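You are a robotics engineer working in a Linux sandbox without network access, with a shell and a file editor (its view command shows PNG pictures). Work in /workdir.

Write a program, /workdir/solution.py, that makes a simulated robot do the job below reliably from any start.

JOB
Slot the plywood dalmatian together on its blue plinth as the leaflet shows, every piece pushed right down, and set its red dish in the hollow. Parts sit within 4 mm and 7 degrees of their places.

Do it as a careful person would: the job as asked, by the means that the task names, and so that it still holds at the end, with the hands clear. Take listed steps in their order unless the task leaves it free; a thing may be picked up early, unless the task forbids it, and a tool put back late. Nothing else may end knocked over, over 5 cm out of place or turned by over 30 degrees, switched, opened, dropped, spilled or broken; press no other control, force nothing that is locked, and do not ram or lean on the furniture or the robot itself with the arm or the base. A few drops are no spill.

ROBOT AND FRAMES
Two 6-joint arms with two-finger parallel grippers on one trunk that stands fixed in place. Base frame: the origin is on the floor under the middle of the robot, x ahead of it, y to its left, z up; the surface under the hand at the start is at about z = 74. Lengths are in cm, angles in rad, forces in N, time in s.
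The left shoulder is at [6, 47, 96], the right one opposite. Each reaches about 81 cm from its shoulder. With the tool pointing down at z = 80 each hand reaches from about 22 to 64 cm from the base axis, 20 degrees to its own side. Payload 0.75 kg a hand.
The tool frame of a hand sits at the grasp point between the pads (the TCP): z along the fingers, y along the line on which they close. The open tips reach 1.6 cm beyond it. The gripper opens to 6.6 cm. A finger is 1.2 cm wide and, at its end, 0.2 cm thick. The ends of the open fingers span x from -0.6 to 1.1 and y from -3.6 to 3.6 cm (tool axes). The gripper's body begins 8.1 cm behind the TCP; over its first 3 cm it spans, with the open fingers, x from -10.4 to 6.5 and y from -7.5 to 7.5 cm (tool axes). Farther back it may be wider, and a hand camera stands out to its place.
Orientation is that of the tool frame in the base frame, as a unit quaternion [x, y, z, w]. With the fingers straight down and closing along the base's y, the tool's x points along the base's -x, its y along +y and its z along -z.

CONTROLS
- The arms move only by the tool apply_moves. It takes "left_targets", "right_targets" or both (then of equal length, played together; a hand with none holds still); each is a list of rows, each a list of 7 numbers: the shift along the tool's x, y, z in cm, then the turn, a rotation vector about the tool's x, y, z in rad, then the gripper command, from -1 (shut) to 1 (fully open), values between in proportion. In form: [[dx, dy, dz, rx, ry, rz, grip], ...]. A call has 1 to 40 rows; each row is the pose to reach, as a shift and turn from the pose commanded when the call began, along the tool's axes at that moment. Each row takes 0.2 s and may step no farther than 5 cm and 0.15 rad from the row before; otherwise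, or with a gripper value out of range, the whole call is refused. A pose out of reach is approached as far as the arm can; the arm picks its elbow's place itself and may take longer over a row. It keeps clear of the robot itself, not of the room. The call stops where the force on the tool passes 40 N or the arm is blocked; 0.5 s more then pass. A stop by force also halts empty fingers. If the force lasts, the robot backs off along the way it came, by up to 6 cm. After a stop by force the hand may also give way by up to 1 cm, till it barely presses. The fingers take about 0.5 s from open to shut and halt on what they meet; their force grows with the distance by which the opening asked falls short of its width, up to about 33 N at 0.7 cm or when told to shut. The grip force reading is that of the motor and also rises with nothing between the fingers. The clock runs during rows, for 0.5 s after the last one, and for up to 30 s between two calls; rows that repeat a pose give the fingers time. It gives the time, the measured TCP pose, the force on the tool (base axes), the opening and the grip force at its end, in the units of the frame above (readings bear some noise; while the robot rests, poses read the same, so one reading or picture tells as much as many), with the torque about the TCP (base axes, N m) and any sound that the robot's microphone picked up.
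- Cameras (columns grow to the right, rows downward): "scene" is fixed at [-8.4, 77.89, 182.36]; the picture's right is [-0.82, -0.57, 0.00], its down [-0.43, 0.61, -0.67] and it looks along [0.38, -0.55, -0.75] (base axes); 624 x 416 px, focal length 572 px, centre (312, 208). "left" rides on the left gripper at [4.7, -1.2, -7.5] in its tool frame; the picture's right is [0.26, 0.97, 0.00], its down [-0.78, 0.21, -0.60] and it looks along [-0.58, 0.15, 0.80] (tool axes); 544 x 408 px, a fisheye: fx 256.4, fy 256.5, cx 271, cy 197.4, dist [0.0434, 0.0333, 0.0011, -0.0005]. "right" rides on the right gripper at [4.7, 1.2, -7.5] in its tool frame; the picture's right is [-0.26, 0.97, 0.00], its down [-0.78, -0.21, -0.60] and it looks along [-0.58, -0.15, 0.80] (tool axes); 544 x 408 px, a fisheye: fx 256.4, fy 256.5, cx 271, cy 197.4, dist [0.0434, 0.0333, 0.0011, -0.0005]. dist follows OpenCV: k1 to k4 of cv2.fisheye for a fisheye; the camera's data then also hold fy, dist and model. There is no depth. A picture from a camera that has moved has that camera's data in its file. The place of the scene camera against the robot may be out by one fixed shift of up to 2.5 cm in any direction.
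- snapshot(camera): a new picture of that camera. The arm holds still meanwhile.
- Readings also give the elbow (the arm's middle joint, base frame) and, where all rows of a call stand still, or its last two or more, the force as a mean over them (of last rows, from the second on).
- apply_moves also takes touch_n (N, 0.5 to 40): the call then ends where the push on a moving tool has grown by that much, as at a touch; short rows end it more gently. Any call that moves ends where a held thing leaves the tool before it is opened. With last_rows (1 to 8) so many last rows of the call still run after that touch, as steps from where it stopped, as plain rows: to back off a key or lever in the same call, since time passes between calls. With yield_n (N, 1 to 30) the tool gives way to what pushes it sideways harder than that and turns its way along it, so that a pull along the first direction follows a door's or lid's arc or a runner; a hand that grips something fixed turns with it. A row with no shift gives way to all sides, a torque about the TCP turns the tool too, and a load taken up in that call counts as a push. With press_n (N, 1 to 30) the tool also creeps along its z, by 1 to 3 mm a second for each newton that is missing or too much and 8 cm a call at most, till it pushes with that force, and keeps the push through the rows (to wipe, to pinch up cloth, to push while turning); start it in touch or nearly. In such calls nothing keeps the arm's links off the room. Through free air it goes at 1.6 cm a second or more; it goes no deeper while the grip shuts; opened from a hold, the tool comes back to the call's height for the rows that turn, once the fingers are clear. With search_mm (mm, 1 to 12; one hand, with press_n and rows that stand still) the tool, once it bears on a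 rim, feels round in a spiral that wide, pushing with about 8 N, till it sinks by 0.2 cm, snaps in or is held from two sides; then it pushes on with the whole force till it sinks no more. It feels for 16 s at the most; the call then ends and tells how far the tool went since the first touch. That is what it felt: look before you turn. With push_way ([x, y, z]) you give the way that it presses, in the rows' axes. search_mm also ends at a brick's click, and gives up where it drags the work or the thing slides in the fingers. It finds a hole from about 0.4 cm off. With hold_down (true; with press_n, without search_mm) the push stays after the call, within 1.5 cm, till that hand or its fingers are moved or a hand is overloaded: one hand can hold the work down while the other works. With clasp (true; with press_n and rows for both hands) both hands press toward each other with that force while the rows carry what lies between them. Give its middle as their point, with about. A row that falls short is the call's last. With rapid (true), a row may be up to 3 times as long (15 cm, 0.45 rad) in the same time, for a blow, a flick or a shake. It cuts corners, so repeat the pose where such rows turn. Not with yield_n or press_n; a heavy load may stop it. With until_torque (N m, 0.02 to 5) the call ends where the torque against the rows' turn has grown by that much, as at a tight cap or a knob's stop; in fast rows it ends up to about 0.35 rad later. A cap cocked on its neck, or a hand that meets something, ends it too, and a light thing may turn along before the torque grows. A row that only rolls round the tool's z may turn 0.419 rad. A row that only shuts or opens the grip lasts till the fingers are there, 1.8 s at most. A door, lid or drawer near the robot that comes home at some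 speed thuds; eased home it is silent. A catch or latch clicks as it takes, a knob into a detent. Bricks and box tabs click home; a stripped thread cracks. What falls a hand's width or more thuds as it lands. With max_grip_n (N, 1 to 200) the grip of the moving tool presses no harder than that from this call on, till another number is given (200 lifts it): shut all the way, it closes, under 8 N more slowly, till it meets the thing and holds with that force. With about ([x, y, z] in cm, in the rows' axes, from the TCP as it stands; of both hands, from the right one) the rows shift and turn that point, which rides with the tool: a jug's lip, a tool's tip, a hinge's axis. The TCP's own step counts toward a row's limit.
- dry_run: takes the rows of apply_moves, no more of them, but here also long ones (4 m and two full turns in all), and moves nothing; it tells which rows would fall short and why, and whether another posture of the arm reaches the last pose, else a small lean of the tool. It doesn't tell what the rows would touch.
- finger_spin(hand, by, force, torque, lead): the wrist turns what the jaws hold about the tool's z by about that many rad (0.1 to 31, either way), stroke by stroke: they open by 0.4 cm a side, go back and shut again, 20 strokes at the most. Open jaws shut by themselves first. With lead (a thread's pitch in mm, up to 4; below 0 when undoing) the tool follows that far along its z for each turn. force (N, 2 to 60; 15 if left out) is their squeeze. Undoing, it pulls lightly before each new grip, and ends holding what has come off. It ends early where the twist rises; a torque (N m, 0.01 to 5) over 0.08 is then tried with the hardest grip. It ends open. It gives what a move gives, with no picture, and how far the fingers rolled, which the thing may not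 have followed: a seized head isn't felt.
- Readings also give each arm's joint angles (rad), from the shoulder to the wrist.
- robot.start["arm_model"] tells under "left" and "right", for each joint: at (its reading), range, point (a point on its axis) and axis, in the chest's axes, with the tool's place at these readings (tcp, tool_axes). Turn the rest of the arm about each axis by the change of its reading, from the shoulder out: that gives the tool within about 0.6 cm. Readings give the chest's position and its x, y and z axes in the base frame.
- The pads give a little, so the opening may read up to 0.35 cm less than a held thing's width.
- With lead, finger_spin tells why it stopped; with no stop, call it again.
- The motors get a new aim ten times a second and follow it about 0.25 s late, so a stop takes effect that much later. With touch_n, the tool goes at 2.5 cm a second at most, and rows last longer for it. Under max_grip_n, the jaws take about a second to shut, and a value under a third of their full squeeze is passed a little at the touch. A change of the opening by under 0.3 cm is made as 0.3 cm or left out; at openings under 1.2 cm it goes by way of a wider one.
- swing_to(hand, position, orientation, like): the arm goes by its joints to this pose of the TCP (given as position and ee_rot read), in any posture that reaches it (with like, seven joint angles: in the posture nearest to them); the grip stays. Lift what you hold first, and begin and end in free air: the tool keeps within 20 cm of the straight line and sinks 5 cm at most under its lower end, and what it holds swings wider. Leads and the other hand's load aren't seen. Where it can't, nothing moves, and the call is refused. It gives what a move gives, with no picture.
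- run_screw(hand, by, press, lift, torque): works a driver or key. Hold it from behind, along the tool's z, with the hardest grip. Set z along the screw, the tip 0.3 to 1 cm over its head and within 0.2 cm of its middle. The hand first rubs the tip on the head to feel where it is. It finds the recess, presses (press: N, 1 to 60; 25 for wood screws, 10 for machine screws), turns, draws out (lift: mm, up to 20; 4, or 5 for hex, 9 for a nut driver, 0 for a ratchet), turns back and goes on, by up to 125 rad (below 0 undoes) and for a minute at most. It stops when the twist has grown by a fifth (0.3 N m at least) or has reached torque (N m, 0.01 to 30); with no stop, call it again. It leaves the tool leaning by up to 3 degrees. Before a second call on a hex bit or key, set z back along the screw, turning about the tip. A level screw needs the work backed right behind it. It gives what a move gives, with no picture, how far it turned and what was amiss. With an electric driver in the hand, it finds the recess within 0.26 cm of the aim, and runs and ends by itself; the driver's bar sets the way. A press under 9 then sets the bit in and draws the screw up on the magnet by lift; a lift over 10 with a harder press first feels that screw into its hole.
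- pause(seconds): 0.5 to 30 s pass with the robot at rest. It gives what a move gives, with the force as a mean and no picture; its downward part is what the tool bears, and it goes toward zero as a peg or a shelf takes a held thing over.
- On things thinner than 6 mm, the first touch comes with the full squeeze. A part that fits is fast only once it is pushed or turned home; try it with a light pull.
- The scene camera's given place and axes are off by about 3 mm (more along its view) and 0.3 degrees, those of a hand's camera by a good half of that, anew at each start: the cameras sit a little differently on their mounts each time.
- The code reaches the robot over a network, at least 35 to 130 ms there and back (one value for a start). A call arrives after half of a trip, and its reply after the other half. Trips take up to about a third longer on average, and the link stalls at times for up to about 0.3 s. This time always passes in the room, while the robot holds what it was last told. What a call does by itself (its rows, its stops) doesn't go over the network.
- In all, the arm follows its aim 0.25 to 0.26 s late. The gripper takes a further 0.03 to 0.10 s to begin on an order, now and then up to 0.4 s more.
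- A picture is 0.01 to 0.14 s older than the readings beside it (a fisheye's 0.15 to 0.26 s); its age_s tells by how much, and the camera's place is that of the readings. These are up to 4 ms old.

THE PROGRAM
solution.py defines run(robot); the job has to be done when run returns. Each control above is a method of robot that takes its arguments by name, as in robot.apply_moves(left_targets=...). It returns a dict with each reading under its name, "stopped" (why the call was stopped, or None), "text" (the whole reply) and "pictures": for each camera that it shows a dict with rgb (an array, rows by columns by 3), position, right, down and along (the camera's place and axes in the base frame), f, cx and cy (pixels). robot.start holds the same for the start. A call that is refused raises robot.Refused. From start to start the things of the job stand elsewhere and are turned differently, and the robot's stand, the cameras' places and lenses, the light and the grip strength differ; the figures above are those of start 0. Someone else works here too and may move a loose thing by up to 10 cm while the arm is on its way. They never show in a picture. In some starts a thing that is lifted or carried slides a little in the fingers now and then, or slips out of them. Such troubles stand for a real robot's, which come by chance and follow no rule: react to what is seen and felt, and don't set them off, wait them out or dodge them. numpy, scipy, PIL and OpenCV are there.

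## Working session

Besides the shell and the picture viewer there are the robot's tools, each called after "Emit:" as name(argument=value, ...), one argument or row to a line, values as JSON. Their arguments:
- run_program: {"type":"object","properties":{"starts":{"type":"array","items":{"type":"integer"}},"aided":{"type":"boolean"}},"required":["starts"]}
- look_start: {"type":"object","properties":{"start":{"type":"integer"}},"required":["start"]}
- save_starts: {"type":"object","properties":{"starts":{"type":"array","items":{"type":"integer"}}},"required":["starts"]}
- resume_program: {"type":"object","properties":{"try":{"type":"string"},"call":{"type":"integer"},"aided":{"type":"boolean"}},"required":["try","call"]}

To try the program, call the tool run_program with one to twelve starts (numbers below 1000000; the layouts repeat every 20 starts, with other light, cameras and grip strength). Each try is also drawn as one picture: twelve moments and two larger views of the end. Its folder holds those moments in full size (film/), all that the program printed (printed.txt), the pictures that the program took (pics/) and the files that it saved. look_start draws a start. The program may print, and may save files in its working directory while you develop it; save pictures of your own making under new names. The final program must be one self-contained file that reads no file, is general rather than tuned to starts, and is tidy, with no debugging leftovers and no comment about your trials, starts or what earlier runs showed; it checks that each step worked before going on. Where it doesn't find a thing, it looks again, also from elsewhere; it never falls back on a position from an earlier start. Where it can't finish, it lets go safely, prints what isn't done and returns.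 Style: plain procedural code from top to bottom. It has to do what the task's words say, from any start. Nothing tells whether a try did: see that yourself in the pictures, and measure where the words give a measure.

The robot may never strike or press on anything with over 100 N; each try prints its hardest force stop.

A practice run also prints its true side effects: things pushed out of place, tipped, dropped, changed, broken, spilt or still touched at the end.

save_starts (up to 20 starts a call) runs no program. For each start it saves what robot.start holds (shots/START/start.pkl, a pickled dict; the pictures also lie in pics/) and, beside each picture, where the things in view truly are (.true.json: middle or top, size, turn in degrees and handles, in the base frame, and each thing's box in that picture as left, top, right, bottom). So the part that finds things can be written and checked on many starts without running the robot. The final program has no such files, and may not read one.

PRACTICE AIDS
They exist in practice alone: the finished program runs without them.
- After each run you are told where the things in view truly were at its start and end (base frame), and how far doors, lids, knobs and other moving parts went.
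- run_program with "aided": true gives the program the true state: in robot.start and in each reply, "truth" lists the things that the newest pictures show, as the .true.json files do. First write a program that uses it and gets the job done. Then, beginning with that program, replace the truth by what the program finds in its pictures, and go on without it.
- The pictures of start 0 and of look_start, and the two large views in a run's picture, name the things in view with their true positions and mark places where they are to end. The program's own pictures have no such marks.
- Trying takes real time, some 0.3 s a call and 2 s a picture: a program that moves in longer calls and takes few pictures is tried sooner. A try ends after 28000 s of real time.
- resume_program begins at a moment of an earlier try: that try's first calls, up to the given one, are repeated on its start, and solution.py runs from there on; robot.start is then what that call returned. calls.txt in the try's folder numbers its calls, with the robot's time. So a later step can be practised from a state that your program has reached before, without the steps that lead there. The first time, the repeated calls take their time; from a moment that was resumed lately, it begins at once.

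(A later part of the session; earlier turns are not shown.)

```bash
cd /workdir; cat dev/p7_push.py; sed -n 1,250p dev/p8_build.py
```

```text
# ---------------------------------------------------------------- sliding the plinth within reach of both arms

PLACE_LOW, PLACE_STEP, PLACE_COUNT = np.array([14, -20, 0]), np.array([1, 1, np.pi / 36]), (54, 52, 72)
SPACE_LOW, SPACE_COUNT = np.array([-15, -55, TABLE_Z]), (120, 125, 30)
HEADINGS = 24
OVERHANG = 4.5
PUSH_HEIGHT = 1.5
STAND_OFF = 1.0
NOWHERE = (150, 0, 0)
RACK_BLOCKS = np.concatenate([BLOCK[rack] for rack in RACKS])

# Where the shut fingertips may push on the plinth's sides: u, v and the outward bearing.
CONTACTS = ([(u, 6.5 * s, 90 * s) for u in (-13.3, -10, -7, -4.5, -2, 0, 2, 4.5, 7, 10, 13.3) for s in (1, -1)]
            + [(15 * s, v, 90 - 90 * s) for v in (-5.2, -2.6, 0, 2.6, 5.2) for s in (1, -1)])


def stance_for(out, along, roll=0):
    """The shut tool against a side that faces +x, its wrist leaning outward and along the side by these slopes."""
    T = leaning((0, 0, 0), bearing_of((out, along)), np.degrees(np.arctan(np.hypot(out, along))))
    T = T @ pose(rotation=turn('z', roll)) @ pose(-FINGERTIP)
    hull = apply(T, np.r_[FINGER_HULLS[0], FINGER_HULLS[0] * (1, -1, 1)])
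    points = np.linspace(hull[:, None], hull[None], 50).reshape(-1, 3)
    return pose((-points[points[:, 2] < 2.8 - PUSH_HEIGHT, 0].min(), 0, 0)) @ T


# In the awkward stances a finger's slanted flank bears on the plinth's top edge and presses the plinth down.
GOOD_STANCES = ([stance_for(*slopes) for slopes in [(0.45, 0), (0.45, 0.5), (0.45, -0.5), (0.25, 0), (0.75, 0),
                                                    (0.4, 0.25), (0.4, -0.25), (0.45, 0.75), (0.45, -0.75)]]
                + [stance_for(out, 0, roll) for out in (0.45, 0.3) for roll in (60, -60, 110, -110)])
STANCES = GOOD_STANCES + [stance_for(out, side * along) for out, along in [
    (-0.01, 0), (0.2, 0.35), (0.25, 0.8), (0, 0.5), (-0.2, 0), (-0.2, 0.4), (-0.4, 0), (-0.4, 0.4)]
    for side in (1, -1)[:1 + (along > 0)]]
PUSHERS = [(hand, stance) for stance in STANCES for hand in HANDS]


# The stages of the work: the last piece on the plinth in each, and the cost of a push then.
STAGES = {'dish': 8.0, 'tail': 15.0, 'ears': 60.0}


def stage_before(name):
    order = list(STEPS)
    return 'dish' if name == 'dish' else 'tail' if order.index(name) <= order.index('head') else 'ears'


def contact_pose(contact, off=0.0):
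    """The frame of a contact on the plinth's side, x outward."""
    u, v, bearing = contact
    return pose((u, v, PUSH_HEIGHT - 1.4), turn('z', bearing)) @ pose((off, 0, 0))


def slide_of(contact, length):
    """How the plinth moves (u, v, yaw) when it is pushed that far at this contact."""
    u, v, bearing = contact
    force = -turn('z', bearing)[:2, 0]
    angle = length * (0.089 if bearing % 180 else 0.07) * np.tanh((u * force[1] - v * force[0]) / 11)
    return np.r_[turn('z', np.degrees(angle / 2))[:2, :2] @ force * length * np.sinc(angle / 2 / np.pi), angle]


def shifted(places, slide):
    c, s = np.cos(places[..., 2]), np.sin(places[..., 2])
    return places + np.stack([c * slide[0] - s * slide[1], s * slide[0] + c * slide[1], 0 * c + slide[2]], -1)


def leeway(places):
    """How far the plinth at these places is from the racks, the leaflet, the robot and too much overhang."""
    x, y, yaw = places.T
    (a, b), (p, q) = SHAPES['plinth']['high'][:2], SHAPES['rack']['high'][:2]
    span = a * np.abs(np.cos(yaw)) + b * np.abs(np.sin(yaw))
    least = np.min([WORLD['back'] - x - span, x - WORLD['front'] - np.maximum(span - OVERHANG, 4), x - span - 15.5], 0)
    for rack in RACKS:
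        rx, ry, turned = WORLD['x'][BLOCK[rack]]
        c, s = np.abs(np.cos(yaw - turned)), np.abs(np.sin(yaw - turned))
        apart = [np.abs((x - rx) * np.cos(angle) + (y - ry) * np.sin(angle)) - width for angle, width in [
            (yaw, a + p * c + q * s), (yaw + np.pi / 2, b + p * s + q * c),
            (turned, p + a * c + b * s), (turned + np.pi / 2, q + a * s + b * c)]]
        least = np.minimum(least, np.max(apart, 0))
    return least


def pusher_map():
    """For each outward heading and place of the fingertips, a bit for each pusher that can stand there."""
    space = np.stack(np.indices(SPACE_COUNT), -1) + SPACE_LOW
    free = np.ones(SPACE_COUNT, bool)
    cells = np.round(cloud_of([(name, pose_of(name)) for name in things(RACKS)])[:-1] - SPACE_LOW).astype(int)
    free[tuple(np.clip(cells, 0, np.subtract(SPACE_COUNT, 1)).T)] = False
    clear = np.minimum(ndimage.distance_transform_edt(free), off_leaflet(space))
    nx, ny = SPACE_COUNT[0] - 40, SPACE_COUNT[1] - 40
    tips = space[20:-20, 20:-20, 0] + (0, 0, PUSH_HEIGHT)
    hull = np.concatenate([np.mgrid[[slice(a, b, 1j * (int((b - a) / 3) + 2)) for a, b in zip(*box)]].reshape(3, -1).T
                           for box in HAND_BOXES[:2] + FINGER_BOXES])
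    bits = np.zeros((HEADINGS, nx, ny), np.int64)
    for heading in range(HEADINGS):
        for k, stance in enumerate(STANCES):
            T = pose(rotation=turn('z', heading * 360 / HEADINGS)) @ stance
            cells = np.unique(np.round(apply(T, hull) + (20, 20, PUSH_HEIGHT)).astype(int), axis=0)
            roomy = np.min([clear[i:i + nx, j:j + ny, max(z, 0)] for i, j, z in cells], 0) > 1.2
            tools = np.tile(T, (roomy.sum(), 1, 1))
            tools[:, :3, 3] += tips[roomy]
            for hand in HANDS:
                bits[heading][roomy] |= (spare_reach(hand, tools) > 1.2) * (1 << 2 * k + HANDS.index(hand))
    return bits


def pushers_at(places, contact, off):
    bits = PLAN['bits']
    x, y, yaw = shifted(places, np.r_[contact_pose(contact, off)[:2, 3], np.radians(contact[2])]).T
    i, j = (np.clip(np.round(value - low - 20).astype(int), 0, n - 1)
            for value, low, n in zip((x, y), SPACE_LOW, bits.shape[1:]))
    return bits[np.round(yaw / (2 * np.pi) * HEADINGS).astype(int) % HEADINGS, i, j]


def clear_of_dog(stage):
    """For each contact, a bit for each pusher that comes down to it without touching the dog."""
    built = list(STEPS)[1:list(STEPS).index(stage) + 1]
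    dog = shadowed(cloud_of([(name, seated(name)) for name in built])[::2])
    return {contact: sum(3 << 2 * k for k, stance in enumerate(STANCES)
                         if distance(contact_pose(contact) @ stance, HAND_BOXES + FINGER_BOXES, dog) > 1.2)
            for contact in CONTACTS}


CLEAR_OF_DOG = {stage: clear_of_dog(stage) for stage in STAGES}


def strokes_from(places, stage, stride, least_leeway):
    """Every push from these places: the stroke, which places allow it, where it leads, its cost and its pushers."""
    at_first = leeway(places)
    for contact in CONTACTS:
        pushers = CLEAR_OF_DOG[stage][contact] & pushers_at(places, contact, STAND_OFF)
        k = np.nonzero(pushers)[0]
        pushers, before, cost = pushers[k], at_first[k], np.full(len(k), STAGES[stage])
        for length in np.arange(stride, 12.1, stride):
            after = shifted(places[k], slide_of(contact, length))
            pushers, spare = pushers & pushers_at(after, contact, 0), leeway(after)
            awkward = pushers % 4 ** len(GOOD_STANCES) == 0
            cost = cost + stride * (0.4 + 0.7 * awkward + 1.7 * np.maximum(0.8 + 0.1 * length - spare, 0) ** 2)
            good = (pushers > 0) & (spare > np.minimum(before - 0.1, least_leeway))
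            k, pushers, before, cost = k[good], pushers[good], spare[good], cost[good]
            yield (contact, length), k, after[good], cost, pushers


def blend(places):
    """The matrix that interpolates the plan's values to these places. The last value stands for blocked places."""
    at, numbers = (places - PLACE_LOW) / PLACE_STEP, PLAN['numbers']
    low = np.floor(at).astype(int)
    cells = np.array([numbers[np.ravel_multi_index((low + corner).T, PLACE_COUNT, mode=('clip', 'clip', 'wrap'))]
                      for corner in CORNERS]).T
    weights = np.array([np.abs(1 - corner - (at - low)).prod(1) for corner in CORNERS], np.float32).T * (cells >= 0)
    weights += 1e-5
    weights /= weights.sum(1, keepdims=True)
    return sparse.csr_matrix((weights.ravel(), cells.ravel() % (numbers.max() + 2), 8 * np.arange(len(places) + 1)),
                             (len(places), numbers.max() + 2))


def hardship(name, places):
    plinths, ways = flat_pose('plinth', places), PLAN['ways'][name]
    return 7 * np.min([strain(name, way, plinths, spare_room) for way in ways] + [np.full(len(places), 3e3)], 0)


def plan_pushes(names):
    """For each of these steps and each place of the plinth, the least cost of all pushes and steps from there on."""
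    places = np.indices(PLACE_COUNT).reshape(3, -1).T * PLACE_STEP + PLACE_LOW
    free = leeway(places) > 0
    places, numbers = np.r_[places[free], [NOWHERE]], np.where(free, np.cumsum(free) - 1, -1).astype(np.int32)
    PLAN.update(bits=pusher_map(), numbers=numbers, racks=WORLD['x'][RACK_BLOCKS], ways={}, before={}, after={},
                barred=[])
    value, stage = 3 * np.maximum(1 - leeway(places), 0) ** 2, None
    for name in reversed(names):
        if stage_before(name) != stage:
            stage = stage_before(name)
            edges = [(k, blend(after), cost) for _, k, after, cost, _ in strokes_from(places, stage, 1.5, 0) if len(k)]
        PLAN['ways'][name], PLAN['after'][name] = ways_to_place(name)[::17 if name == 'dish' else 1], value
        value = value + hardship(name, places)
        for _ in range(12):
            previous = value.copy()
            for k, leads, cost in edges:
                value[k] = np.minimum(value[k], cost + leads @ value)
            if (previous - value).max() < 2:
                break
        PLAN['before'][name] = value
    for axis in (1, 2):
        PLAN['bits'] |= np.roll(PLAN['bits'], 1, axis) | np.roll(PLAN['bits'], -1, axis)


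def stroke_path(place, stroke, stance):
    """The tool's poses for a push: above its start, at its start, along it, drawn back, and above its end."""
    contact, length = stroke
    steps = round(length + 10 * abs(slide_of(*stroke)[2]))
    plinths = [flat_pose('plinth', shifted(place, slide_of(contact, s))) for s in np.linspace(0, length, steps + 1)]
    first, last = (plinths[k] @ contact_pose(contact, STAND_OFF) @ stance for k in (0, -1))
    return [raised(first, 3.5), first] + [T @ contact_pose(contact) @ stance for T in plinths] + [last, raised(last, 3)]


def next_push(name, last_hand):
    """The hand, stroke and stance of the best push before this step, or None if the plinth is best left alone."""
    places, value = WORLD['x'][None, BLOCK['plinth']], PLAN['before'][name]
    stay = hardship(name, places) + blend(places) @ PLAN['after'][name]
    options = []
    for stroke, k, after, cost, pushers in strokes_from(places, stage_before(name), 0.75, -0.5):
        if len(k):
            cost = cost + blend(after) @ value
            options += [(cost[0] + 2 * (hand != last_hand) + 0.1 * number, hand, stroke, stance)
                        for number, (hand, stance) in enumerate(PUSHERS) if pushers[0] >> number & 1 and cost < stay]
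    racks = cloud_of([(other, pose_of(other)) for other in things(RACKS)])
    dog = cloud_of([(other, pose_of(other)) for other in pieces_on('plinth')])
    for cost, hand, stroke, stance in sorted(options, key=lambda option: option[0]):
        path = stroke_path(places[0], stroke, stance)
        if ((hand, stroke[0]) not in PLAN['barred'] and spare_reach(hand, np.array(path)).min() > 0.5
                and all(arm_room(hand, T, racks, FINGER_BOXES) > 0.4 for T in path)
                and all(arm_room(hand, T, dog) > 0.7 for T in path[:3])):
            here = blend(places).indices
            value[here] = np.maximum(value[here], cost + 5)
            return hand, stroke, stance
    return None


# ---------------------------------------------------------------- looking

SLOT_PLAY = np.r_[0.1, 0.05, 0.05, np.radians([1.0, 0.5, 0.7])]
SEAT_PLAY = np.r_[0.04, 0.04, 0.04, np.radians([0.8, 1.5, 0.6])]
UNSEATED = np.r_[0.12, 0.4, 0.12, np.radians([1.5, 3, 2])]
TILTED = np.r_[0.12, 0.12, 0.2, np.radians([3, 3, 0.2])]
TRUST = np.array([0.8, 0.5, 0.8, 0.8, 1, 0.6])
PINCH = pose((0.4, 0, 0.8))

# Places from which the left hand overlooks the table, with its swing and tilt; the right hand mirrors them.
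VIEWPOINTS = [((38, 32, 104), 0, -10), ((30, 14, 103), -30, 10), ((36, 4, 100), -50, 15), ((40, 14, 102), 10, -5),
              ((30, 36, 108), 10, 10), ((28, 22, 110), -10, 10), ((44, 30, 108), -30, -5), ((30, 8, 108), -20, 0)]


def other_hand(hand):
    return 'right' if hand == 'left' else 'left'


def park(robot, hand):
    T = leaning((24, -38 * SENSE[hand], 104), 180, 0)
    if np.linalg.norm(gap(T, tool_now(hand))[:3]) > 5:
        travel(robot, hand, T)


def take_turn(robot, hand):
    """Gives this hand the table to itself."""
    park(robot, other_hand(hand))
    WORLD['hand'] = hand


def look_round(robot, hand, viewpoints):
    """Views from one place after another, with the hand and its load above everything on the table."""
    take_turn(robot, hand)
    side, top = -SENSE[hand], cloud_now()[:, 2].max()
    for (x, y, z), swing, tilt in viewpoints:
        T = leaning((x, side * y, z), 180 + side * swing, tilt)
        load = [cloud_of([(name, T @ PIECES[name]['pose'])])[:-1, 2].min() for name in pieces_on(hand)]
        travel(robot, hand, within_reach(hand, raised(T, max(0, top + 3 - min(load + [z - 2])))))
        yield take_view(robot, hand)


def sight(view, board):
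    return bool(board in WORLD['known'] and register(view, board)) or detect(view, board)


def find(robot, hand, board):
    """Searches for a board that isn't where it was expected. Tells whether it was found."""
    DEBUG('FIND', board, WORLD['x'][BLOCK[board]] * (1, 1, 57.3))
    loosen(board, 0.5, 2)
    for looker in (hand, other_hand(hand)) if board == 'plinth' else (hand,):
        for view in look_round(robot, looker, VIEWPOINTS[board == 'plinth':]):
            if sight(view, board):
                DEBUG('FOUND', view, WORLD['x'][BLOCK[board]] * (1, 1, 57.3))
                return True
    return False


def regain(robot, hand, board, rise):
    """Lifts the hand clear and looks for the board from there, then from elsewhere. Tells whether it was found."""
    travel(robot, hand, within_reach(hand, raised(tool_now(hand), rise)))
    return sight(take_view(robot, hand), board) or find(robot, hand, board)


def survey(robot):
    """Finds the plinth, the racks and the table's ends. Tells whether all were found."""
    views = []
    for viewpoints in (VIEWPOINTS[:4], VIEWPOINTS[4:], VIEWPOINTS):
        for hand in HANDS:
            for view in look_round(robot, hand, viewpoints):
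                views.append(view)
                for board in (hand + ' rack', 'plinth'):
                    sight(view, board)
        if len(WORLD['known']) == len(BOARDS):
            find_table_ends(views)
            DEBUG('survey', WORLD['x'][24:].reshape(3, 3) * (1, 1, 57.3), WORLD['front'], WORLD['back'])
            return True
    return False


def see_held(view, name):
    """Fits the held piece to the view and keeps its pose in the hand. Tells whether it was found.

    It is sought as it was last seen and as it was grasped, then farther off, which takes better evidence,
    and if it hardly shows at all, swung round between the pads.
    """
    hand, piece = view['hand'], PIECES[name]
    names = things(hands=[hand])
    k, bodies, tool, best = names.index(name), bodies_of(names), tool_now(hand), (0, None)
    for start, swing, slip, handicap in (('pose', 0, 1, 0), ('grasped', 0, 1, 0.02), ('pose', 0, 3, 0.08),
                                         ('pose', 0, 8, 0.16), ('grasped', -40, 5, 0.16), ('grasped', 40, 5, 0.16)):
        if best[0] > (0.3 if swing else 0.9 - handicap):
            break
        bodies[k] = (bodies[k][0], tool @ PINCH @ pose(rotation=turn('y', swing)) @ inv(PINCH) @ piece[start])
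        sigma = np.r_[0.1 * slip, 0.1, 0.1 * slip, np.radians([2 if name == 'dish' else 0.5, 1.5 * slip, 0.5])]
        result = fit(view, camera_now(hand), np.zeros(6), bodies, [k], [(tool @ PINCH, [k], sigma)], search=slip > 1)
        result['handicap'] = handicap + swing  # DEBUG
        best = max(best, (share_found(result, [k], 12) - handicap, result), key=lambda item: item[0])
    DEBUG('  held', view, best[1] or result, (best[1] or result)['handicap'], best[0], best[0] > 0.5 and gap(piece['grasped'], inv(tool) @ best[1]['bodies'][k][1]))
    if best[0] > 0.5:
        piece['pose'] = inv(tool) @ best[1]['bodies'][k][1]
    return best[0] > 0.5


def off_seat(name, T):
    """Shift and turn of a piece at T from its seat, in its own axes at its joints."""
    return gap(PIECES[name]['seat'] @ joint_frame(name), T @ joint_frame(name))


def keep_pose(name, T, trust):
    """Notes how a piece stands on the plinth, trusting each part of its offset so far. It can't be below its seat."""
    off = off_seat(name, T) * trust
    up = 2 if name == 'dish' else 1
    off[up] = max(off[up], 0)
    PIECES[name]['pose'] = PIECES[name]['seat'] @ joint_frame(name) @ nudge(off) @ inv(joint_frame(name))


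def is_set(name):
    return PIECES[name]['on'] == 'plinth'


def off_goal(name, board, goal):
    """How far each of the piece's joints is from the goal, in the board's axes."""
    return apply(inv(board_pose(board)) @ pose_of(name), joint_points(name)) - apply(goal, joint_points(name))


def misfit(name):
    """How far a piece stands above or beside its seat, as a share of what the job allows."""
    off = off_goal(name, 'plinth', PIECES[name]['seat'])
    off[:, 2] = np.maximum(off[:, 2], 0)
    turned = off_seat(name, PIECES[name]['pose'])[3:5 if name == 'dish' else 6]
    return max(np.linalg.norm(off, axis=1).max() / 0.4, np.linalg.norm(turned) / np.radians(7))


def play_of(name):
    return TILTED if name == 'dish' else UNSEATED if is_set(name) else SLOT_PLAY


def see_board(view, board, watched=(), doubtful=None):
    """Fits a board and the pieces on it and keeps how they stand. Gives the fit or None.

    A piece that doesn't show where it should is searched for by itself, sooner if it is watched.
    The fit also gives, for each piece, its pose on the board and the share of its edges that was found.
    """
    slack = {name: SEAT_PLAY for name in pieces_on(board) if is_set(name)}
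    slack.update({doubtful: play_of(doubtful)} if doubtful else {})
    result = register(view, board, slack)
    if result is None:
        return None
    bodies, result['found'], result['poses'] = result['bodies'], {}, {}
    for name in slack:
        k, trust = result['names'].index(name), 1 if name == doubtful else TRUST
        found, clear = share_found(result, [k], 12), result['count'][k] > 40
        for wider in (1, 3):
            if found < (0.7 if name in watched else 0.45 * clear):
                trial = fit(view, result['camera'], np.zeros(6), bodies, [k],
                            [(bodies[k][1] @ joint_frame(name), [k], play_of(name) * wider)])
                DEBUG('   refit', name, found, wider, share_found(trial, [k], 12), gap(bodies[k][1] @ joint_frame(name), trial['bodies'][k][1] @ joint_frame(name)))
                if share_found(trial, [k], 25) > max(found + 0.05 * (1 + wider), 0.55 + 0.03 * wider):
                    bodies, found, trust = trial['bodies'], share_found(trial, [k], 25), 1
        result['found'][name], result['poses'][name] = found, inv(result['board']) @ bodies[k][1]
        piece = PIECES[name]
        if found > 0.5 and is_set(name):
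            keep_pose(name, result['poses'][name], trust)
            piece['amiss'] = misfit(name) > piece['allowed'] + 0.15
            if piece['amiss'] and piece['done']: DEBUG('  AMISS', name, view, found, off_seat(name, piece['pose']))
        elif found > 0.5:
            piece['pose'] = result['poses'][name]
        elif clear and found < 0.35:
            piece['amiss'] = True
            DEBUG('  AMISS', name, view, found, result['count'][k])
    return result


def inspect(robot, name):
    """Looks at a piece from above its grip and, if it shows badly, from either side. Tells whether it is there."""
    hand, board, grip = hand_for(name), PIECES[name]['on'], PIECES[name]['grip']
    for rise, aside, least in ((0, 0, 0.62), (2, 4, 0.55), (2, -4, 0.55), (0, 0, 0.4)):
        take_turn(robot, hand)
        ARMS[hand]['grip'] = FULL_OPENING if name == 'dish' else 2.4
        T = clear_above(hand, pose_of(name) @ grip @ pose((0, aside, 0)), lift_clear(name, grip) + rise)
        if np.linalg.norm(gap(T, tool_now(hand))[:3]) > 2:
            travel(robot, hand, T)
        view = take_view(robot, hand)
        if board == 'table':
            if spot_dish(view):
                return True
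            continue
        result = see_board(view, board, [name], name)
        DEBUG('placed' if board == 'plinth' else 'rack', view, result, result and result['found'][name], result and board == 'plinth' and off_seat(name, result['poses'][name]))
        if result and result['found'][name] > least:
            return True
        if result is None:
            find(robot, hand, board)
    return False


# ---------------------------------------------------------------- pushing the plinth

def plinth_place():
    return WORLD['x'][BLOCK['plinth']].copy()


def push(robot, hand, stroke, stance):
    """Makes one push with the shut fingertips and sees where the plinth went. Tells whether it was seen."""
    take_turn(robot, hand)
    planned, ARMS[hand]['grip'] = plinth_place(), 0
    travel(robot, hand, stroke_path(planned, stroke, stance)[0])
    if not see_board(take_view(robot, hand), 'plinth'):
        if not find(robot, hand, 'plinth'):
            return False
        if np.abs((plinth_place() - planned) * (1, 1, 15)).max() > 1.5:
            return True
        take_turn(robot, hand)
        travel(robot, hand, stroke_path(plinth_place(), stroke, stance)[0])
    before = plinth_place()
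    above, start, *along, back, clear = stroke_path(before, stroke, stance)
    if go(robot, hand, start, 1.0):
        settle(robot, hand, start, [FINGERTIP], 0.3, 3)
    if np.linalg.norm(apply(start, FINGERTIP) - apply(tool_now(hand), FINGERTIP)) < 0.9:
        shove(robot, hand, [joints_to(hand, T) for T in along])
        done = np.argmin([np.linalg.norm(gap(T, tool_now(hand))[:3]) for T in along]) / (len(along) - 1) * stroke[1]
        loosen('plinth', 0.2 + 0.06 * done, 1 + 0.6 * done, shifted(before, slide_of(stroke[0], done)))
    off = pose(back[:3, 3] - along[-1][:3, 3]) @ tool_now(hand)
    follow(robot, hand, [joints_to(hand, T) for T in (tool_now(hand), off, raised(off, 3))], free=False)
    seen = regain(robot, hand, 'plinth', 9)
    moved = np.linalg.norm((plinth_place() - before)[:2]) > 0.3 * stroke[1]
    PLAN['barred'] = [] if moved else PLAN['barred'] + [(hand, stroke[0])]
    DEBUG('PUSH', len(LOG) - 1, hand, stroke, [k for k, s in enumerate(STANCES) if s is stance], before * (1, 1, 57.3), slide_of(*stroke) * (1, 1, 57.3), np.r_[turn('z', -57.3 * before[2])[:2, :2] @ (plinth_place() - before)[:2], 57.3 * (plinth_place() - before)[2]], leeway(plinth_place()[None]))
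    return seen


def arrange(robot, name):
    """Pushes the plinth to where this piece and the later ones can be set. Gives the way to set it, or None."""
    names, fresh = list(STEPS)[list(STEPS).index(name):], False
    for _ in range(40):
        if name not in PLAN.get('before', ()) or np.abs(PLAN['racks'] - WORLD['x'][RACK_BLOCKS]).max() > 1.5:
            plan_pushes(names)
            fresh = True
        chosen = next_push(name, WORLD['hand'])
        if not fresh and (chosen or best_way(name) is None):
            PLAN.clear()
        elif chosen is None:
            break
        elif not push(robot, *chosen):
            return None
    return best_way(name)
```

```bash
cd /workdir; sed -n 250,620p dev/p8_build.py; cat dev/tlog.py dev/t4.py
```

```text
# ---------------------------------------------------------------- taking and setting a piece

CATCH_FORCE = 5.5

# Offsets from the seen place of a slot, to be tried in turn when a piece catches on a rim.
AIMS = 0.11 * np.array([(0, 0), (0, 0), (0, 0), (1, 1), (-1, -1), (1, -1), (-1, 1), (0, 0), (2, 0), (-2, 0), (0, 2), (0, -2)])


def holding(name):
    arm = ARMS[hand_for(name)]
    return arm['grip'] == 0 and arm['opening'] > (3 if name == 'dish' else 0.15)


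def clearing(name):
    """An opening that lets go of the piece without touching its neighbours."""
    return 5.8 if name == 'dish' else 1.3 if 'rib' in name else 2.0


def grasp(robot, name):
    """Comes down on the piece and shuts the fingers. Tells whether they hold it."""
    hand, piece, tip = hand_for(name), PIECES[name], pose(FINGERTIP)
    at, grip = pose_of(name), piece['grip'] @ pose((0, -ARMS[hand]['midplane'], 0))
    T = leaned_in(hand, at @ grip)
    above = within_reach(hand, raised(T, lift_clear(name, grip)))
    if np.linalg.norm(gap(above, tool_now(hand))[:3]) > 2.5:
        travel(robot, hand, above)
    settle(robot, hand, above, [FINGERTIP], 0.45, 2)
    if go(robot, hand, T, 1.0):
        settle(robot, hand, T, [FINGERTIP], 0.15)
    DEBUG('at grip', gap(at @ grip, tool_now(hand)))
    if np.abs(gap(T @ tip, tool_now(hand) @ tip)[:3]).max() < 0.6:
        set_grip(robot, hand, 0, max_grip_n=20 if name == 'dish' else 200)
        if piece['on'] in BOARDS:
            loosen(piece['on'], 0.2, 0.6)
        if holding(name):
            # The pads draw the piece to their middle and turn it parallel to them.
            off = gap(at @ grip @ tip, tool_now(hand) @ tip) * (1, 0, 1, 0, 1, 0)
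            held = inv(grip @ tip @ nudge(off) @ inv(tip))
            piece.update(on=hand, pose=held, grasped=held, done=False)
            return True
    DEBUG('NO GRASP', ARMS[hand]['opening'])
    set_grip(robot, hand, clearing(name))
    go(robot, hand, above, 1.0, free=False)
    return False


def pick(robot, name):
    """Lifts the piece out of its slot and sees how it sits in the fingers. Tells whether it has slid far in them."""
    hand, piece = hand_for(name), PIECES[name]
    if not grasp(robot, name):
        return False
    for _ in range(2):
        go(robot, hand, raised(tool_now(hand), 2.5), 0.6, free=False)
        DEBUG('opening', ARMS[hand]['opening'])
        if not (holding(name) and see_held(take_view(robot, hand), name)):
            return False
        if np.linalg.norm(apply(piece['grasped'] @ inv(piece['pose']), FINGERTIP) - FINGERTIP) < 0.7:
            if name != 'dish':
                ARMS[hand]['midplane'] = apply(piece['pose'] @ piece['grip'], FINGERTIP)[1]
            return False
    return True


def tool_for(name, board, goal, height=0.0):
    """The tool's pose that has the held piece this high above the goal, a pose on the board."""
    return raised(board_pose(board) @ goal @ inv(PIECES[name]['pose']), height)


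def held_points(name):
    return apply(PIECES[name]['pose'], joint_points(name))


def rims_of(name, board):
    return JOINTS[kind_of(name)][1] if board == 'plinth' else [1.2]


def past_rims(name, board):
    """The height under which a piece has surely passed all rims."""
    return min(rims_of(name, board)[-1] - 0.23, 0.9 if 'legs' in name else 0.7)


def lowest(name, board):
    """How low a piece is pressed. The bone is left to slide the last bit, as a push on it would tip the head."""
    return 0.15 if (name, board) == ('bone', 'plinth') else -0.5


def can_set(name, board, seat):
    """Whether the hand still holds the piece, and so that it has the reach and the room to set it there."""
    hand, others = hand_for(name), cloud_now()
    tools = [tool_for(name, board, seat, height) for height in (0, rims_of(name, board)[0] + 0.35)]
    turned = np.linalg.norm(gap(PIECES[name]['grip'], inv(PIECES[name]['pose']))[3:])
    return (holding(name) and turned < np.radians(25 if board == 'plinth' else 60)
            and arm_room(hand, tools[0], others) > -0.5 and spare_reach(hand, np.array(tools)).min() > -0.3)


def aim(robot, name, board, seat, most_misfit=1.6):
    """Looks at the held piece and at what it slots into. Gives its seat as that now stands, or None."""
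    hand, receivers = hand_for(name), STEPS[name][2] if board == 'plinth' else ()
    if not holding(name):
        return None
    view = take_view(robot, hand)
    see_held(view, name)
    result = see_board(view, board, receivers)
    if result is None:
        DEBUG('  dog None', view)
        return None
    if not can_set(name, board, seat):
        DEBUG('  CANNOT SET', view)
        return None
    if any(PIECES[other]['amiss'] and (result['found'][other] < 0.5 or misfit(other) > most_misfit)
           for other in receivers):
        DEBUG('  RECEIVER AMISS', view)
        return None
    shifts = [apply(result['poses'][other] @ inv(PIECES[other]['seat']), point) - point
              for other, point in zip(receivers, apply(seat, joint_points(name)))]
    DEBUG('  dog', view, result, np.array(shifts).ravel()[:, None].T, off_goal(name, board, seat).ravel()[:, None].T, [round(float(result['found'][o]),2) for o in receivers])
    return pose(np.minimum(np.mean(shifts, 0), (np.inf, np.inf, 0))) @ seat if shifts else seat


def lower(robot, name, board, goal, top, bottom):
    """Lowers the held piece step by step. Gives the height at which it caught on something, or None."""
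    hand, reached = hand_for(name), top
    for height in np.linspace(top, bottom, int(np.ceil((top - bottom) / 0.85)) + 1)[1:]:
        for attempt in range(3):
            before = reached
            target = np.clip(reached - 0.9, lowest(name, board) - 0.3, height) if attempt else height
            glide(robot, hand, tool_for(name, board, goal, target), held_points(name), free=False)
            if attempt or name == 'backbone':
                see_held(take_view(robot, hand), name)
            reached = off_goal(name, board, goal)[:, 2].max()
            DEBUG('down', target, off_goal(name, board, goal).ravel()[:, None].T, FORCE(hand))
            if reached < height + 0.25 or ARMS[hand]['force'][2] > CATCH_FORCE or (attempt and reached > before - 0.2):
                break
        if reached > height + 0.25 or not holding(name):
            return reached
    return None


def feel_round(robot, hand):
    """Presses the held thing lightly on the rim that it stands on, and feels round until it sinks."""
    arm = ARMS[hand]
    reply = robot.apply_moves(**{hand + '_targets': [[0, 0, 0, 0, 0, 0, -1]] * 2}, press_n=6, search_mm=4,
                              push_way=(-arm['read'][2, :3]).tolist())
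    note_readings(reply)
    forget_command(arm)
    if not reply['stopped']:
        # The spiral leaves the command off to one side; a stop at a touch brings it back to the hand.
        go(robot, hand, raised(tool_now(hand), -1.5), 0.3, free=False, touch_n=2)


def press_home(robot, name, board, goal):
    glide(robot, hand_for(name), tool_for(name, board, goal, lowest(name, board)), held_points(name), free=False)
    DEBUG('press', off_goal(name, board, goal).ravel()[:, None].T, FORCE(hand_for(name)))


def ease_off(robot, name, board, goal):
    """Takes the load off the piece, so that neither it nor the hand springs aside when the fingers open."""
    hand, points = hand_for(name), held_points(name)
    eased = tool_for(name, board, goal, off_goal(name, board, goal)[:, 2].max() + 0.12)
    glide(robot, hand, eased, points, free=False)
    settle(robot, hand, eased, points, 0.1, 4, free=False)
    DEBUG('relaxed', off_goal(name, board, goal).ravel()[:, None].T, FORCE(hand))


def feed(robot, name, board, seat):
    """Feeds the held piece past one rim after the other and presses it home. Tells whether it may be let go."""
    hand, piece, rims = hand_for(name), PIECES[name], rims_of(name, board)
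    travel(robot, hand, within_reach(hand, tool_for(name, board, seat, rims[0] + 2.2)))
    goal, height = aim(robot, name, board, seat), rims[0] + 0.35
    if goal is None or np.abs(off_goal(name, board, goal)[:, :2]).max() > 3:
        return False
    glide(robot, hand, tool_for(name, board, goal, height), held_points(name))
    while piece['misses'] < len(AIMS):
        goal = aim(robot, name, board, seat, 0.95 if height < rims[0] else 1.6)
        if goal is None:
            return False
        goal = pose(np.r_[AIMS[piece['misses']], 0]) @ goal
        settle(robot, hand, tool_for(name, board, goal, height), held_points(name), 0.09, 5, hop=0.7)
        DEBUG('settled', height, off_goal(name, board, goal).ravel()[:, None].T, len(LOG))
        below = max([rim + 0.3 for rim in rims if rim + 0.7 < height] + [0])
        caught = lower(robot, name, board, goal, height, max(below, lowest(name, board)))
        if caught is None and below > 0:
            height = below
            continue
        low = max(past_rims(name, board), rims[-1] - 0.7 if piece['misses'] > 1 else 0)
        if name == 'dish' and caught is not None and caught > low and holding(name):
            feel_round(robot, hand)
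            DEBUG('FELT', caught, off_goal(name, board, goal).mean(0))
            caught = off_goal(name, board, goal)[:, 2].mean()
        if caught is None or caught < low:
            press_home(robot, name, board, goal)
            goal = aim(robot, name, board, seat)
            if goal is None or np.abs(off_goal(name, board, goal)[:, :2]).max() > 0.55:
                DEBUG('BESIDE')
                return False
            caught = off_goal(name, board, goal)[:, 2].max()
            if caught < low:
                ease_off(robot, name, board, goal)
                return True
            DEBUG('NOT HOME', caught)
        DEBUG('MISS', caught)
        piece['misses'], height = piece['misses'] + 1, max(caught, rims[-1]) + 0.35
        glide(robot, hand, tool_for(name, board, goal, height), held_points(name), hop=0.7, free=False)
    return False


def let_go(robot, name, board, seat):
    """Opens the fingers and draws them up off the piece."""
    hand, grip = hand_for(name), inv(PIECES[name]['pose'])
    set_grip(robot, hand, clearing(name))
    PIECES[name].update(on=board, pose=seat, amiss=False)
    go(robot, hand, raised(tool_now(hand), lift_clear(name, grip) + 1), 0.7, free=False)


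def set_on(robot, name, board, seat):
    """Slots the held piece into the plinth or its rack and lets go. Tells whether it went in."""
    hand, piece = hand_for(name), PIECES[name]
    piece['misses'] = 0
    for _ in range(3):
        if piece['misses'] == len(AIMS) or not can_set(name, board, seat):
            break
        take_turn(robot, hand)
        if feed(robot, name, board, seat):
            let_go(robot, name, board, seat)
            return True
        if not (holding(name) and regain(robot, hand, board, 7)):
            break
    return False


def put_back(robot, name):
    """Returns the held piece to its rack. If it won't go into its slot, it is set down on it."""
    hand = hand_for(name)
    rack, place = hand + ' rack', racked(hand + ' rack', name)
    DEBUG('PUT BACK', name)
    if set_on(robot, name, rack, place):
        return
    if holding(name):
        T = leaned_in(hand, board_pose(rack) @ place @ PIECES[name]['grip'])
        travel(robot, hand, within_reach(hand, raised(T, 5)))
        go(robot, hand, T, 0.5, free=False, touch_n=7)
        let_go(robot, name, rack, place)
    DEBUG('LOST', name, len(LOG), tool_now(hand)[:3, 3])
    PIECES[name]['on'] = None


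# ---------------------------------------------------------------- the job

def fetch(robot, name):
    """Readies the plinth for a piece and lifts the piece from its rack. Tells whether the arm can get it there."""
    piece, way = PIECES[name], arrange(robot, name)
    DEBUG('=====', name, way and (way['tilt'], round(float(way['reach']), 1), way['grip'][:3, 3]), LAST['clock'], len(LOG))
    if way is None:
        return False
    piece.update(grip=way['grip'], seat=way['seat'])
    if not inspect(robot, name):
        piece['on'] = None
    elif spare_reach(hand_for(name), pose_of(name) @ way['grip']) > -2 and pick(robot, name):
        put_back(robot, name)
    return True


def straighten(robot, name):
    """Pushes a piece on the plinth squarely down, or lifts it if it stands on a rim. Tells whether that can be done."""
    hand, piece = hand_for(name), PIECES[name]
    T, others = pose_of(name) @ piece['grip'], [other for other in pieces_on('plinth') if other != name]
    later = cloud_of([(other, pose_of(other)) for other in others if list(STEPS).index(other) > list(STEPS).index(name)])
    lift = name in ('dish', 'bone') or off_goal(name, 'plinth', piece['seat'])[:, 2].max() > past_rims(name, 'plinth')
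    DEBUG('STRAIGHTEN', name, off_seat(name, piece['pose']), lift)
    if (spare_reach(hand, T) < 0 or arm_room(hand, T, later, finger_boxes(clearing(name))) < -0.3
            or (lift and any(name in STEPS[other][2] for other in others))):
        return False
    set_grip(robot, hand, clearing(name))
    if lift:
        pick(robot, name)
    elif grasp(robot, name):
        press_home(robot, name, 'plinth', piece['seat'])
        ease_off(robot, name, 'plinth', piece['seat'])
        let_go(robot, name, 'plinth', piece['seat'])
    return True


def recover(robot, name):
    """Looks for a lost piece in its seat, then in its rack, and for the dish all round. Tells whether it was found."""
    piece, rack = PIECES[name], hand_for(name) + ' rack'
    piece.update(on='plinth', pose=piece['seat'])
    if inspect(robot, name):
        return True
    piece.update(on=None, done=False)
    if name == 'dish':
        return any(spot_dish(view) for hand in HANDS[::-1] for view in look_round(robot, hand, VIEWPOINTS))
    piece.update(on=rack, pose=racked(rack, name))
    if not inspect(robot, name):
        piece['on'] = None
    return piece['on'] is not None


def advance(robot, name):
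    """Does the next thing that a piece needs. Tells whether there was anything left to try."""
    piece = PIECES[name]
    if piece['on'] is None:
        return recover(robot, name)
    if piece['on'] in (*RACKS, 'table'):
        return fetch(robot, name)
    if piece['on'] in HANDS:
        if not set_on(robot, name, 'plinth', piece['seat']):
            put_back(robot, name)
    elif not inspect(robot, name):
        piece['on'] = None
    elif misfit(name) < piece['allowed']:
        piece.update(pose=piece['seat'], done=True, amiss=False)
    else:
        piece.update(allowed=min(piece['allowed'] + 0.1, 0.85), amiss=True)
        return straighten(robot, name)
    return True


def undone():
    return [name for name in STEPS if PIECES[name]['amiss'] or not PIECES[name]['done']]


def assemble(robot):
    """Works through the leaflet, going back to any piece that has been disturbed since it was set."""
    passed_over = set()
    while set(undone()) - passed_over:
        name = (pieces_on('left') + pieces_on('right') + [name for name in undone() if name not in passed_over])[0]
        piece = PIECES[name]
        STEP(name)  # DEBUG
        piece['tries'] += 1
        if (piece['tries'] > 20 and piece['on'] not in HANDS) or not advance(robot, name):
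            DEBUG('FAILED', name, piece['on'], piece['done'])
            if not (piece['done'] or is_set(name)):
                return
            piece.update(on='plinth', pose=piece['seat'], done=True, amiss=True)
            passed_over.add(name)


def review(robot):
    """Looks the dog over from both sides; if it doesn't show, each piece is in doubt. Tells whether all is well."""
    DEBUG('##### review', len(LOG) - 1)
    fits = [see_board(view, 'plinth') for hand in HANDS for view in look_round(robot, hand, VIEWPOINTS[1:3])]
    for result in fits: DEBUG('review', result, result and {n: (round(float(result['found'][n]), 2), round(float(misfit(n)), 1)) for n in result['found']})
    if not any(fits):
        for piece in PIECES.values():
            piece['amiss'] = True
    return not undone()


def build(robot):
    start_arms(robot.start)
    start_world()
    try:
        if survey(robot):
            assemble(robot)
            for _ in range(3):
                if not all(piece['done'] for piece in PIECES.values()) or review(robot):
                    break
                assemble(robot)
        else:
            print('Not found:', ', '.join(board for board in BOARDS if board not in WORLD['known']))
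    except robot.Refused as refusal:
        print('The robot refused a move:', refusal)
    for name in pieces_on('left') + pieces_on('right'):
        put_back(robot, name)
    for hand in HANDS:
        park(robot, hand)
    print('Not done: ' + ', '.join(undone()) if undone() else 'The dog is built and its dish is set.')
    DEBUG('DONE', undone(), LAST['clock'])


import pickle, time, traceback
np.set_printoptions(precision=2,suppress=True,linewidth=200)
LOG=[]; OUT=open('debug.txt','w'); LAST={}; FITS=[]
def DEBUG(*a):
    out=[]
    for x in a:
        if isinstance(x,dict) and 'picture' in x: out.append(f'#{len(LOG)-1}')
        elif isinstance(x,dict) and 'hits' in x:
            out.append(f"[{int(x['hits'].sum())}/{int(x['count'].sum())}]")
        elif isinstance(x,np.ndarray) and x.shape==(6,): out.append(str(x*[1,1,1,57.3,57.3,57.3]))
        elif isinstance(x,float): out.append(f'{x:.2f}')
        else: out.append(str(x))
    print(*out,file=OUT,flush=True)
_fit=fit
def fit(view,camera,sigma,bodies,wanted,loose=(),search=True):
    r=_fit(view,camera,sigma,bodies,wanted,loose,search)
    names={id(s):n for n,s in SHAPES.items()}
    FITS.append(dict(i=len(LOG)-1,hand=view.get('hand'),pivot=view['pivot'],mount=ARMS[view['hand']]['mount'],opening=ARMS[view['hand']]['opening'],camera=camera,sigma=sigma,bodies=[(names[id(s)],T) for s,T in bodies],wanted=list(wanted),loose=list(loose),search=search,pixel=r.get('pixel'),hit=r.get('hit'),hits=r['hits'],count=r['count'],out=r['camera']))
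    return r
def FORCE(h): return LAST[h+'_force']
def TRUTH(robot,name=None):
    r=robot.r.snapshot(camera='scene')
    return [(t['name'],t['centre'],t['yaw'],t['tilt']) for t in r.get('truth',[]) if name is None or t['name'].split()[-1] in name]
class Spy:
    def __init__(s,robot): s.r=robot; s.start=robot.start; s.Refused=robot.Refused; LOG.append(('start',dict(robot.start),{})); s.tag=''
    def __getattr__(s,name):
        f=getattr(s.r,name)
        def g(**kw):
            r=f(**kw); LOG.append(('snap '+s.tag if name=='snapshot' else name,dict(r),{h:ARMS[h]['command'].copy() for h in ARMS}))
            if name!='snapshot': LAST.update(r)
            if name=='apply_moves':
                odd=[l for l in r['text'].split('\n') if ': [' not in l and 'width' not in l and 'grasp_force' not in l and 'clock' not in l and 'stops so far' not in l]
                if odd: DEBUG('NOTE',len(LOG)-1,r['stopped'],odd)
            return r
        return g
def run(robot):
    try: main(Spy(robot))
    except Exception: DEBUG(traceback.format_exc())
    finally: pickle.dump(LOG,open('log.pkl','wb')); pickle.dump(FITS,open('fits.pkl','wb'))

CURRENT=[None]
def STEP(name):
    if CURRENT[0]!=name:
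        CURRENT[0]=name
        pickle.dump((ARMS,WORLD,PIECES),open(f'state_{len(LOG)-1}.pkl','wb'))
        DEBUG('#####',name,len(LOG)-1)
main=build
```

```bash
cd /workdir; ls /tmp/*.py /tmp/*.pkl; cat /tmp/hr.py; cat /tmp/lean.py; cat /tmp/fin.py; cat dev/ed.py; ls runs; df -h /tmp /workdir | head
```

```text
/tmp/BF.pkl
/tmp/a.pkl
/tmp/a.py
/tmp/am.py
/tmp/b.pkl
/tmp/b.py
/tmp/bb.py
/tmp/bench.pkl
/tmp/bone.py
/tmp/cmp.py
/tmp/d.py
/tmp/dg.py
/tmp/e.py
/tmp/err.pkl
/tmp/f.py
/tmp/fin.py
/tmp/flat.pkl
/tmp/g.py
/tmp/gather.py
/tmp/gf.py
/tmp/hf.py
/tmp/hf2.py
/tmp/hf3.py
/tmp/hr.pkl
/tmp/hr.py
/tmp/lean.py
/tmp/miss.py
/tmp/pa.py
/tmp/prof.pkl
/tmp/prof.py
/tmp/rel.py
/tmp/rot.py
/tmp/sh2.py
/tmp/slide.py
/tmp/spot.py
/tmp/st.py
/tmp/t.py
/tmp/tl.py
/tmp/top.pkl
/tmp/trace.pkl
/tmp/w_009_start11.pkl
/tmp/w_009_start12.pkl
/tmp/w_009_start22.pkl
/tmp/w_009_start7.pkl
/tmp/w_014_start25.pkl
/tmp/w_015_start23.pkl
/tmp/w_015_start25.pkl
/tmp/z.py
import pickle,sys,glob,re,numpy as np
from multiprocessing import Pool
src=''.join(open(f'/workdir/dev/{f}').read() for f in ['p0_head.py','p1_vision.py','p2_arm.py','p3_parts.py'])
exec(src)
WORLD.update(front=0.0,back=np.inf)
names=['front legs','hind legs','backbone','large rib a','large rib b','large rib c','small rib a','small rib b','collar','rump','tail','head','bone','ears']
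VAR={'now':(0.1,1.5),'r4':(0.1,4),'r4s':(0.05,4),'r8':(0.1,8)}
PINCH=pose((0.4,0,0.8))
def one(d):
    L=pickle.load(open(d+'/log.pkl','rb')); F=pickle.load(open(d+'/fits.pkl','rb')); T=open(d+'/debug.txt').read(); rows=[]
    for n in names:
        if '===== '+n not in T: continue
        seg=T[T.index('===== '+n):]; m=re.search(r'settled',seg)
        if not m: continue
        seg=seg[:m.start()]
        idx=[int(x) for x in re.findall(r'  held #(\d+)',seg)]; dogs=[int(x) for x in re.findall(r'  dog #(\d+)',seg)]
        if len(idx)!=3 or len(dogs)!=2: continue
        fs=[[f for f in F if f['i']==i and len(f['wanted'])==1 and not f['sigma'].any()][0] for i in idx]
        views=[make_view(L[f['i']][1]['pictures'][f['hand']],f['mount'],f['opening']) for f in fs]
        reg=[f for f in F if f['i']==idx[-1] and f['sigma'].any()][-1]
        k=fs[0]['wanted'][0]; grasped=inv(fs[0]['camera']@inv(fs[0]['mount']))@fs[0]['bodies'][k][1]
        h=fs[0]['hand']; r=L[idx[-1]][1]; p=(fs[-1]['camera']@inv(fs[-1]['mount']))[:3,3]
        c=[x for x in r.get('truth',[]) if n.split()[-1 if 'rib' not in n else 1] in x['name']]
        if not c: continue
        x=min(c,key=lambda x:np.linalg.norm(np.array(x['centre'])-p)); out={}
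        for v,(cm,deg) in VAR.items():
            P=grasped
            for j,(f,view) in enumerate(zip(fs,views)):
                tool=f['camera']@inv(f['mount']); b=[(SHAPES[a],B) for a,B in f['bodies']]; k=f['wanted'][0]; b[k]=(b[k][0],tool@P)
                s=np.r_[0.1,0.1,0.1,np.radians([0.5,1.5,0.5])] if j==0 else np.r_[cm,0.1,cm,np.radians([0.5,deg,0.5])]
                res=fit(view,f['camera'],np.zeros(6),b,[k],[(tool@PINCH,[k],s)],search=(j==1 and v!='now'))
                if res['hits'][k]>0.5*res['count'][k]: P=inv(tool)@res['bodies'][k][1]
            W=reg['out']@inv(f['mount'])@P
            out[v]=(np.degrees(np.arccos(W[2,1])),res['hits'][k]/max(res['count'][k],1),gap(PINCH,P@inv(grasped)@PINCH))
        rows.append((d[14:],n,x['tilt'],out))
    return rows
if __name__=='__main__':
    ds=sorted(sum([glob.glob(f'/workdir/runs/{a}_*') for a in sys.argv[1:]],[]))
    rows=sum(Pool(2).map(one,ds),[]); pickle.dump(rows,open('/tmp/hr.pkl','wb'))
    for n in names:
        R=[r for r in rows if r[1]==n]
        print(n.ljust(12),len(R),' '.join(f"{v} {np.sqrt(np.mean([(r[3][v][0]-r[2])**2 for r in R])):.2f}/{np.mean([r[3][v][1] for r in R]):.2f}" for v in VAR))
    for r in rows:
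        if r[2]>=3 or any(abs(o[0]-r[2])>2.5 for o in r[3].values()): print(r[0],r[1],r[2],' '.join(f"{v} {o[0]:.1f}/{o[1]:.2f}({o[2][0]:.2f},{o[2][2]:.2f},{o[2][4]*57.3:.1f})" for v,o in r[3].items()))
import glob,pickle,sys,re,numpy as np
for run in sys.argv[1:]:
    d='/workdir/runs/'+run
    L=pickle.load(open(d+'/log.pkl','rb'))
    marks={int(l.split()[-1]):l[6:].rsplit(' ',1)[0] for l in open(d+'/debug.txt') if l.startswith('#####')}
    last={}; prev=None; on=False
    print('---',run)
    for i,(t,r,c) in enumerate(L):
        for x in r.get('truth',[]): last[x['name'].split()[-1]]=x
        if i in marks:
            if marks[i]=='collar': on=True
            if on: print('##',marks[i],i)
        if not on or 'plinth' not in last: continue
        p=last['plinth']; a=np.radians(p['yaw']); out=[]; key=[]
        for n in ('collar','head','bone','ears'):
            if n not in last: continue
            x=last[n]; v=np.array(x['centre'])-p['centre']
            u,w=v[0]*np.cos(a)+v[1]*np.sin(a),-v[0]*np.sin(a)+v[1]*np.cos(a)
            if abs(w)<2 and abs(u+10)<5 and x['centre'][2]<{'collar':90.5,'head':94,'bone':94.5,'ears':96}[n]: out.append(f"{n} {u:.2f} {w:+.2f} {x['centre'][2]} t{x['tilt']}"); key.append((x['tilt'],x['centre'][2]))
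        if key!=prev and t=='apply_moves':
            print(i,' | '.join(out),'  L',r['left_gripper_width'],r['left_force'],'R',r['right_gripper_width'],r['right_force']); prev=key
import glob,pickle,sys,numpy as np
for d in sorted(sum([glob.glob(f'/workdir/runs/{a}_*') for a in sys.argv[1:]],[])):
    try: L=pickle.load(open(d+'/log.pkl','rb'))
    except: continue
    last={}
    for t,r,c in L[-14:]:
        for x in r.get('truth',[]): last[x['name']]=x
    pl=[x for n,x in last.items() if 'plinth' in n]
    if not pl: continue
    p=pl[0]
    pts={n:np.array(x['centre']) for n,x in last.items()}
    # refine the plinth's yaw by its legs
    legs=[pts[n] for n in pts if 'legs' in n]
    a=np.radians(p['yaw'])
    out=[]
    for n,x in last.items():
        if 'plinth' in n or 'rack' in n or 'leaf' in n: continue
        v=np.array(x['centre'])-p['centre']
        u,w=v[0]*np.cos(a)+v[1]*np.sin(a),-v[0]*np.sin(a)+v[1]*np.cos(a)
        if any(k in n for k in ('head','ears','bone','collar','tail','backbone')): out.append(f"{n.split()[-1][:4]} {u:.2f} {w:+.2f} {x['centre'][2]} t{x['tilt']}")
    print(d[14:].ljust(13),' | '.join(sorted(out)))
def sub(f,a,b):
    f='/workdir/dev/'+f; s=open(f).read(); assert s.count(a)==1,(f,a,s.count(a)); open(f,'w').write(s.replace(a,b))
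def cut(f,a,b,new):
    f='/workdir/dev/'+f; s=open(f).read(); assert s.count(a)==1,(f,a,s.count(a)); i=s.index(a); j=s.index(b,i+1) if b else len(s); open(f,'w').write(s[:i]+new+s[j:])
002_start1
003_start0
004_start3
005_start3
006_start23
006_start3
006_start43
006_start63
007_start3
008_start3
009_start11
009_start12
009_start22
009_start7
010_start3
011_start3
012_start3
013_start3
014_start25
014_start3
015_start23
015_start25
016_start11
016_start15
016_start5
017_start5
018_start11
018_start15
018_start5
019_start11
019_start15
019_start5
020_start0
020_start1
020_start12
020_start17
020_start19
020_start2
020_start3
020_start4
020_start6
021_start0
021_start10
021_start12
021_start13
021_start14
021_start16
021_start18
021_start4
021_start6
021_start7
021_start8
021_start9
022_start10
022_start3
022_start4
022_start9
023_start0
023_start1
023_start10
023_start12
023_start2
023_start3
023_start4
023_start5
023_start6
023_start7
023_start8
023_start9
024_start10
024_start3
024_start4
024_start9
025_start10
025_start3
025_start9
026_start11
026_start12
026_start13
026_start14
026_start15
026_start16
026_start17
026_start18
026_start19
026_start20
026_start29
026_start5
027_start18
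028_start100
028_start101
028_start102
028_start103
028_start104
028_start106
028_start107
028_start108
028_start109
028_start110
028_start112
028_start118
Filesystem      Size  Used Avail Use% Mounted on
/dev/vda        252G   13G   69G  16% /
/dev/vda        252G   13G   69G  16% /
```

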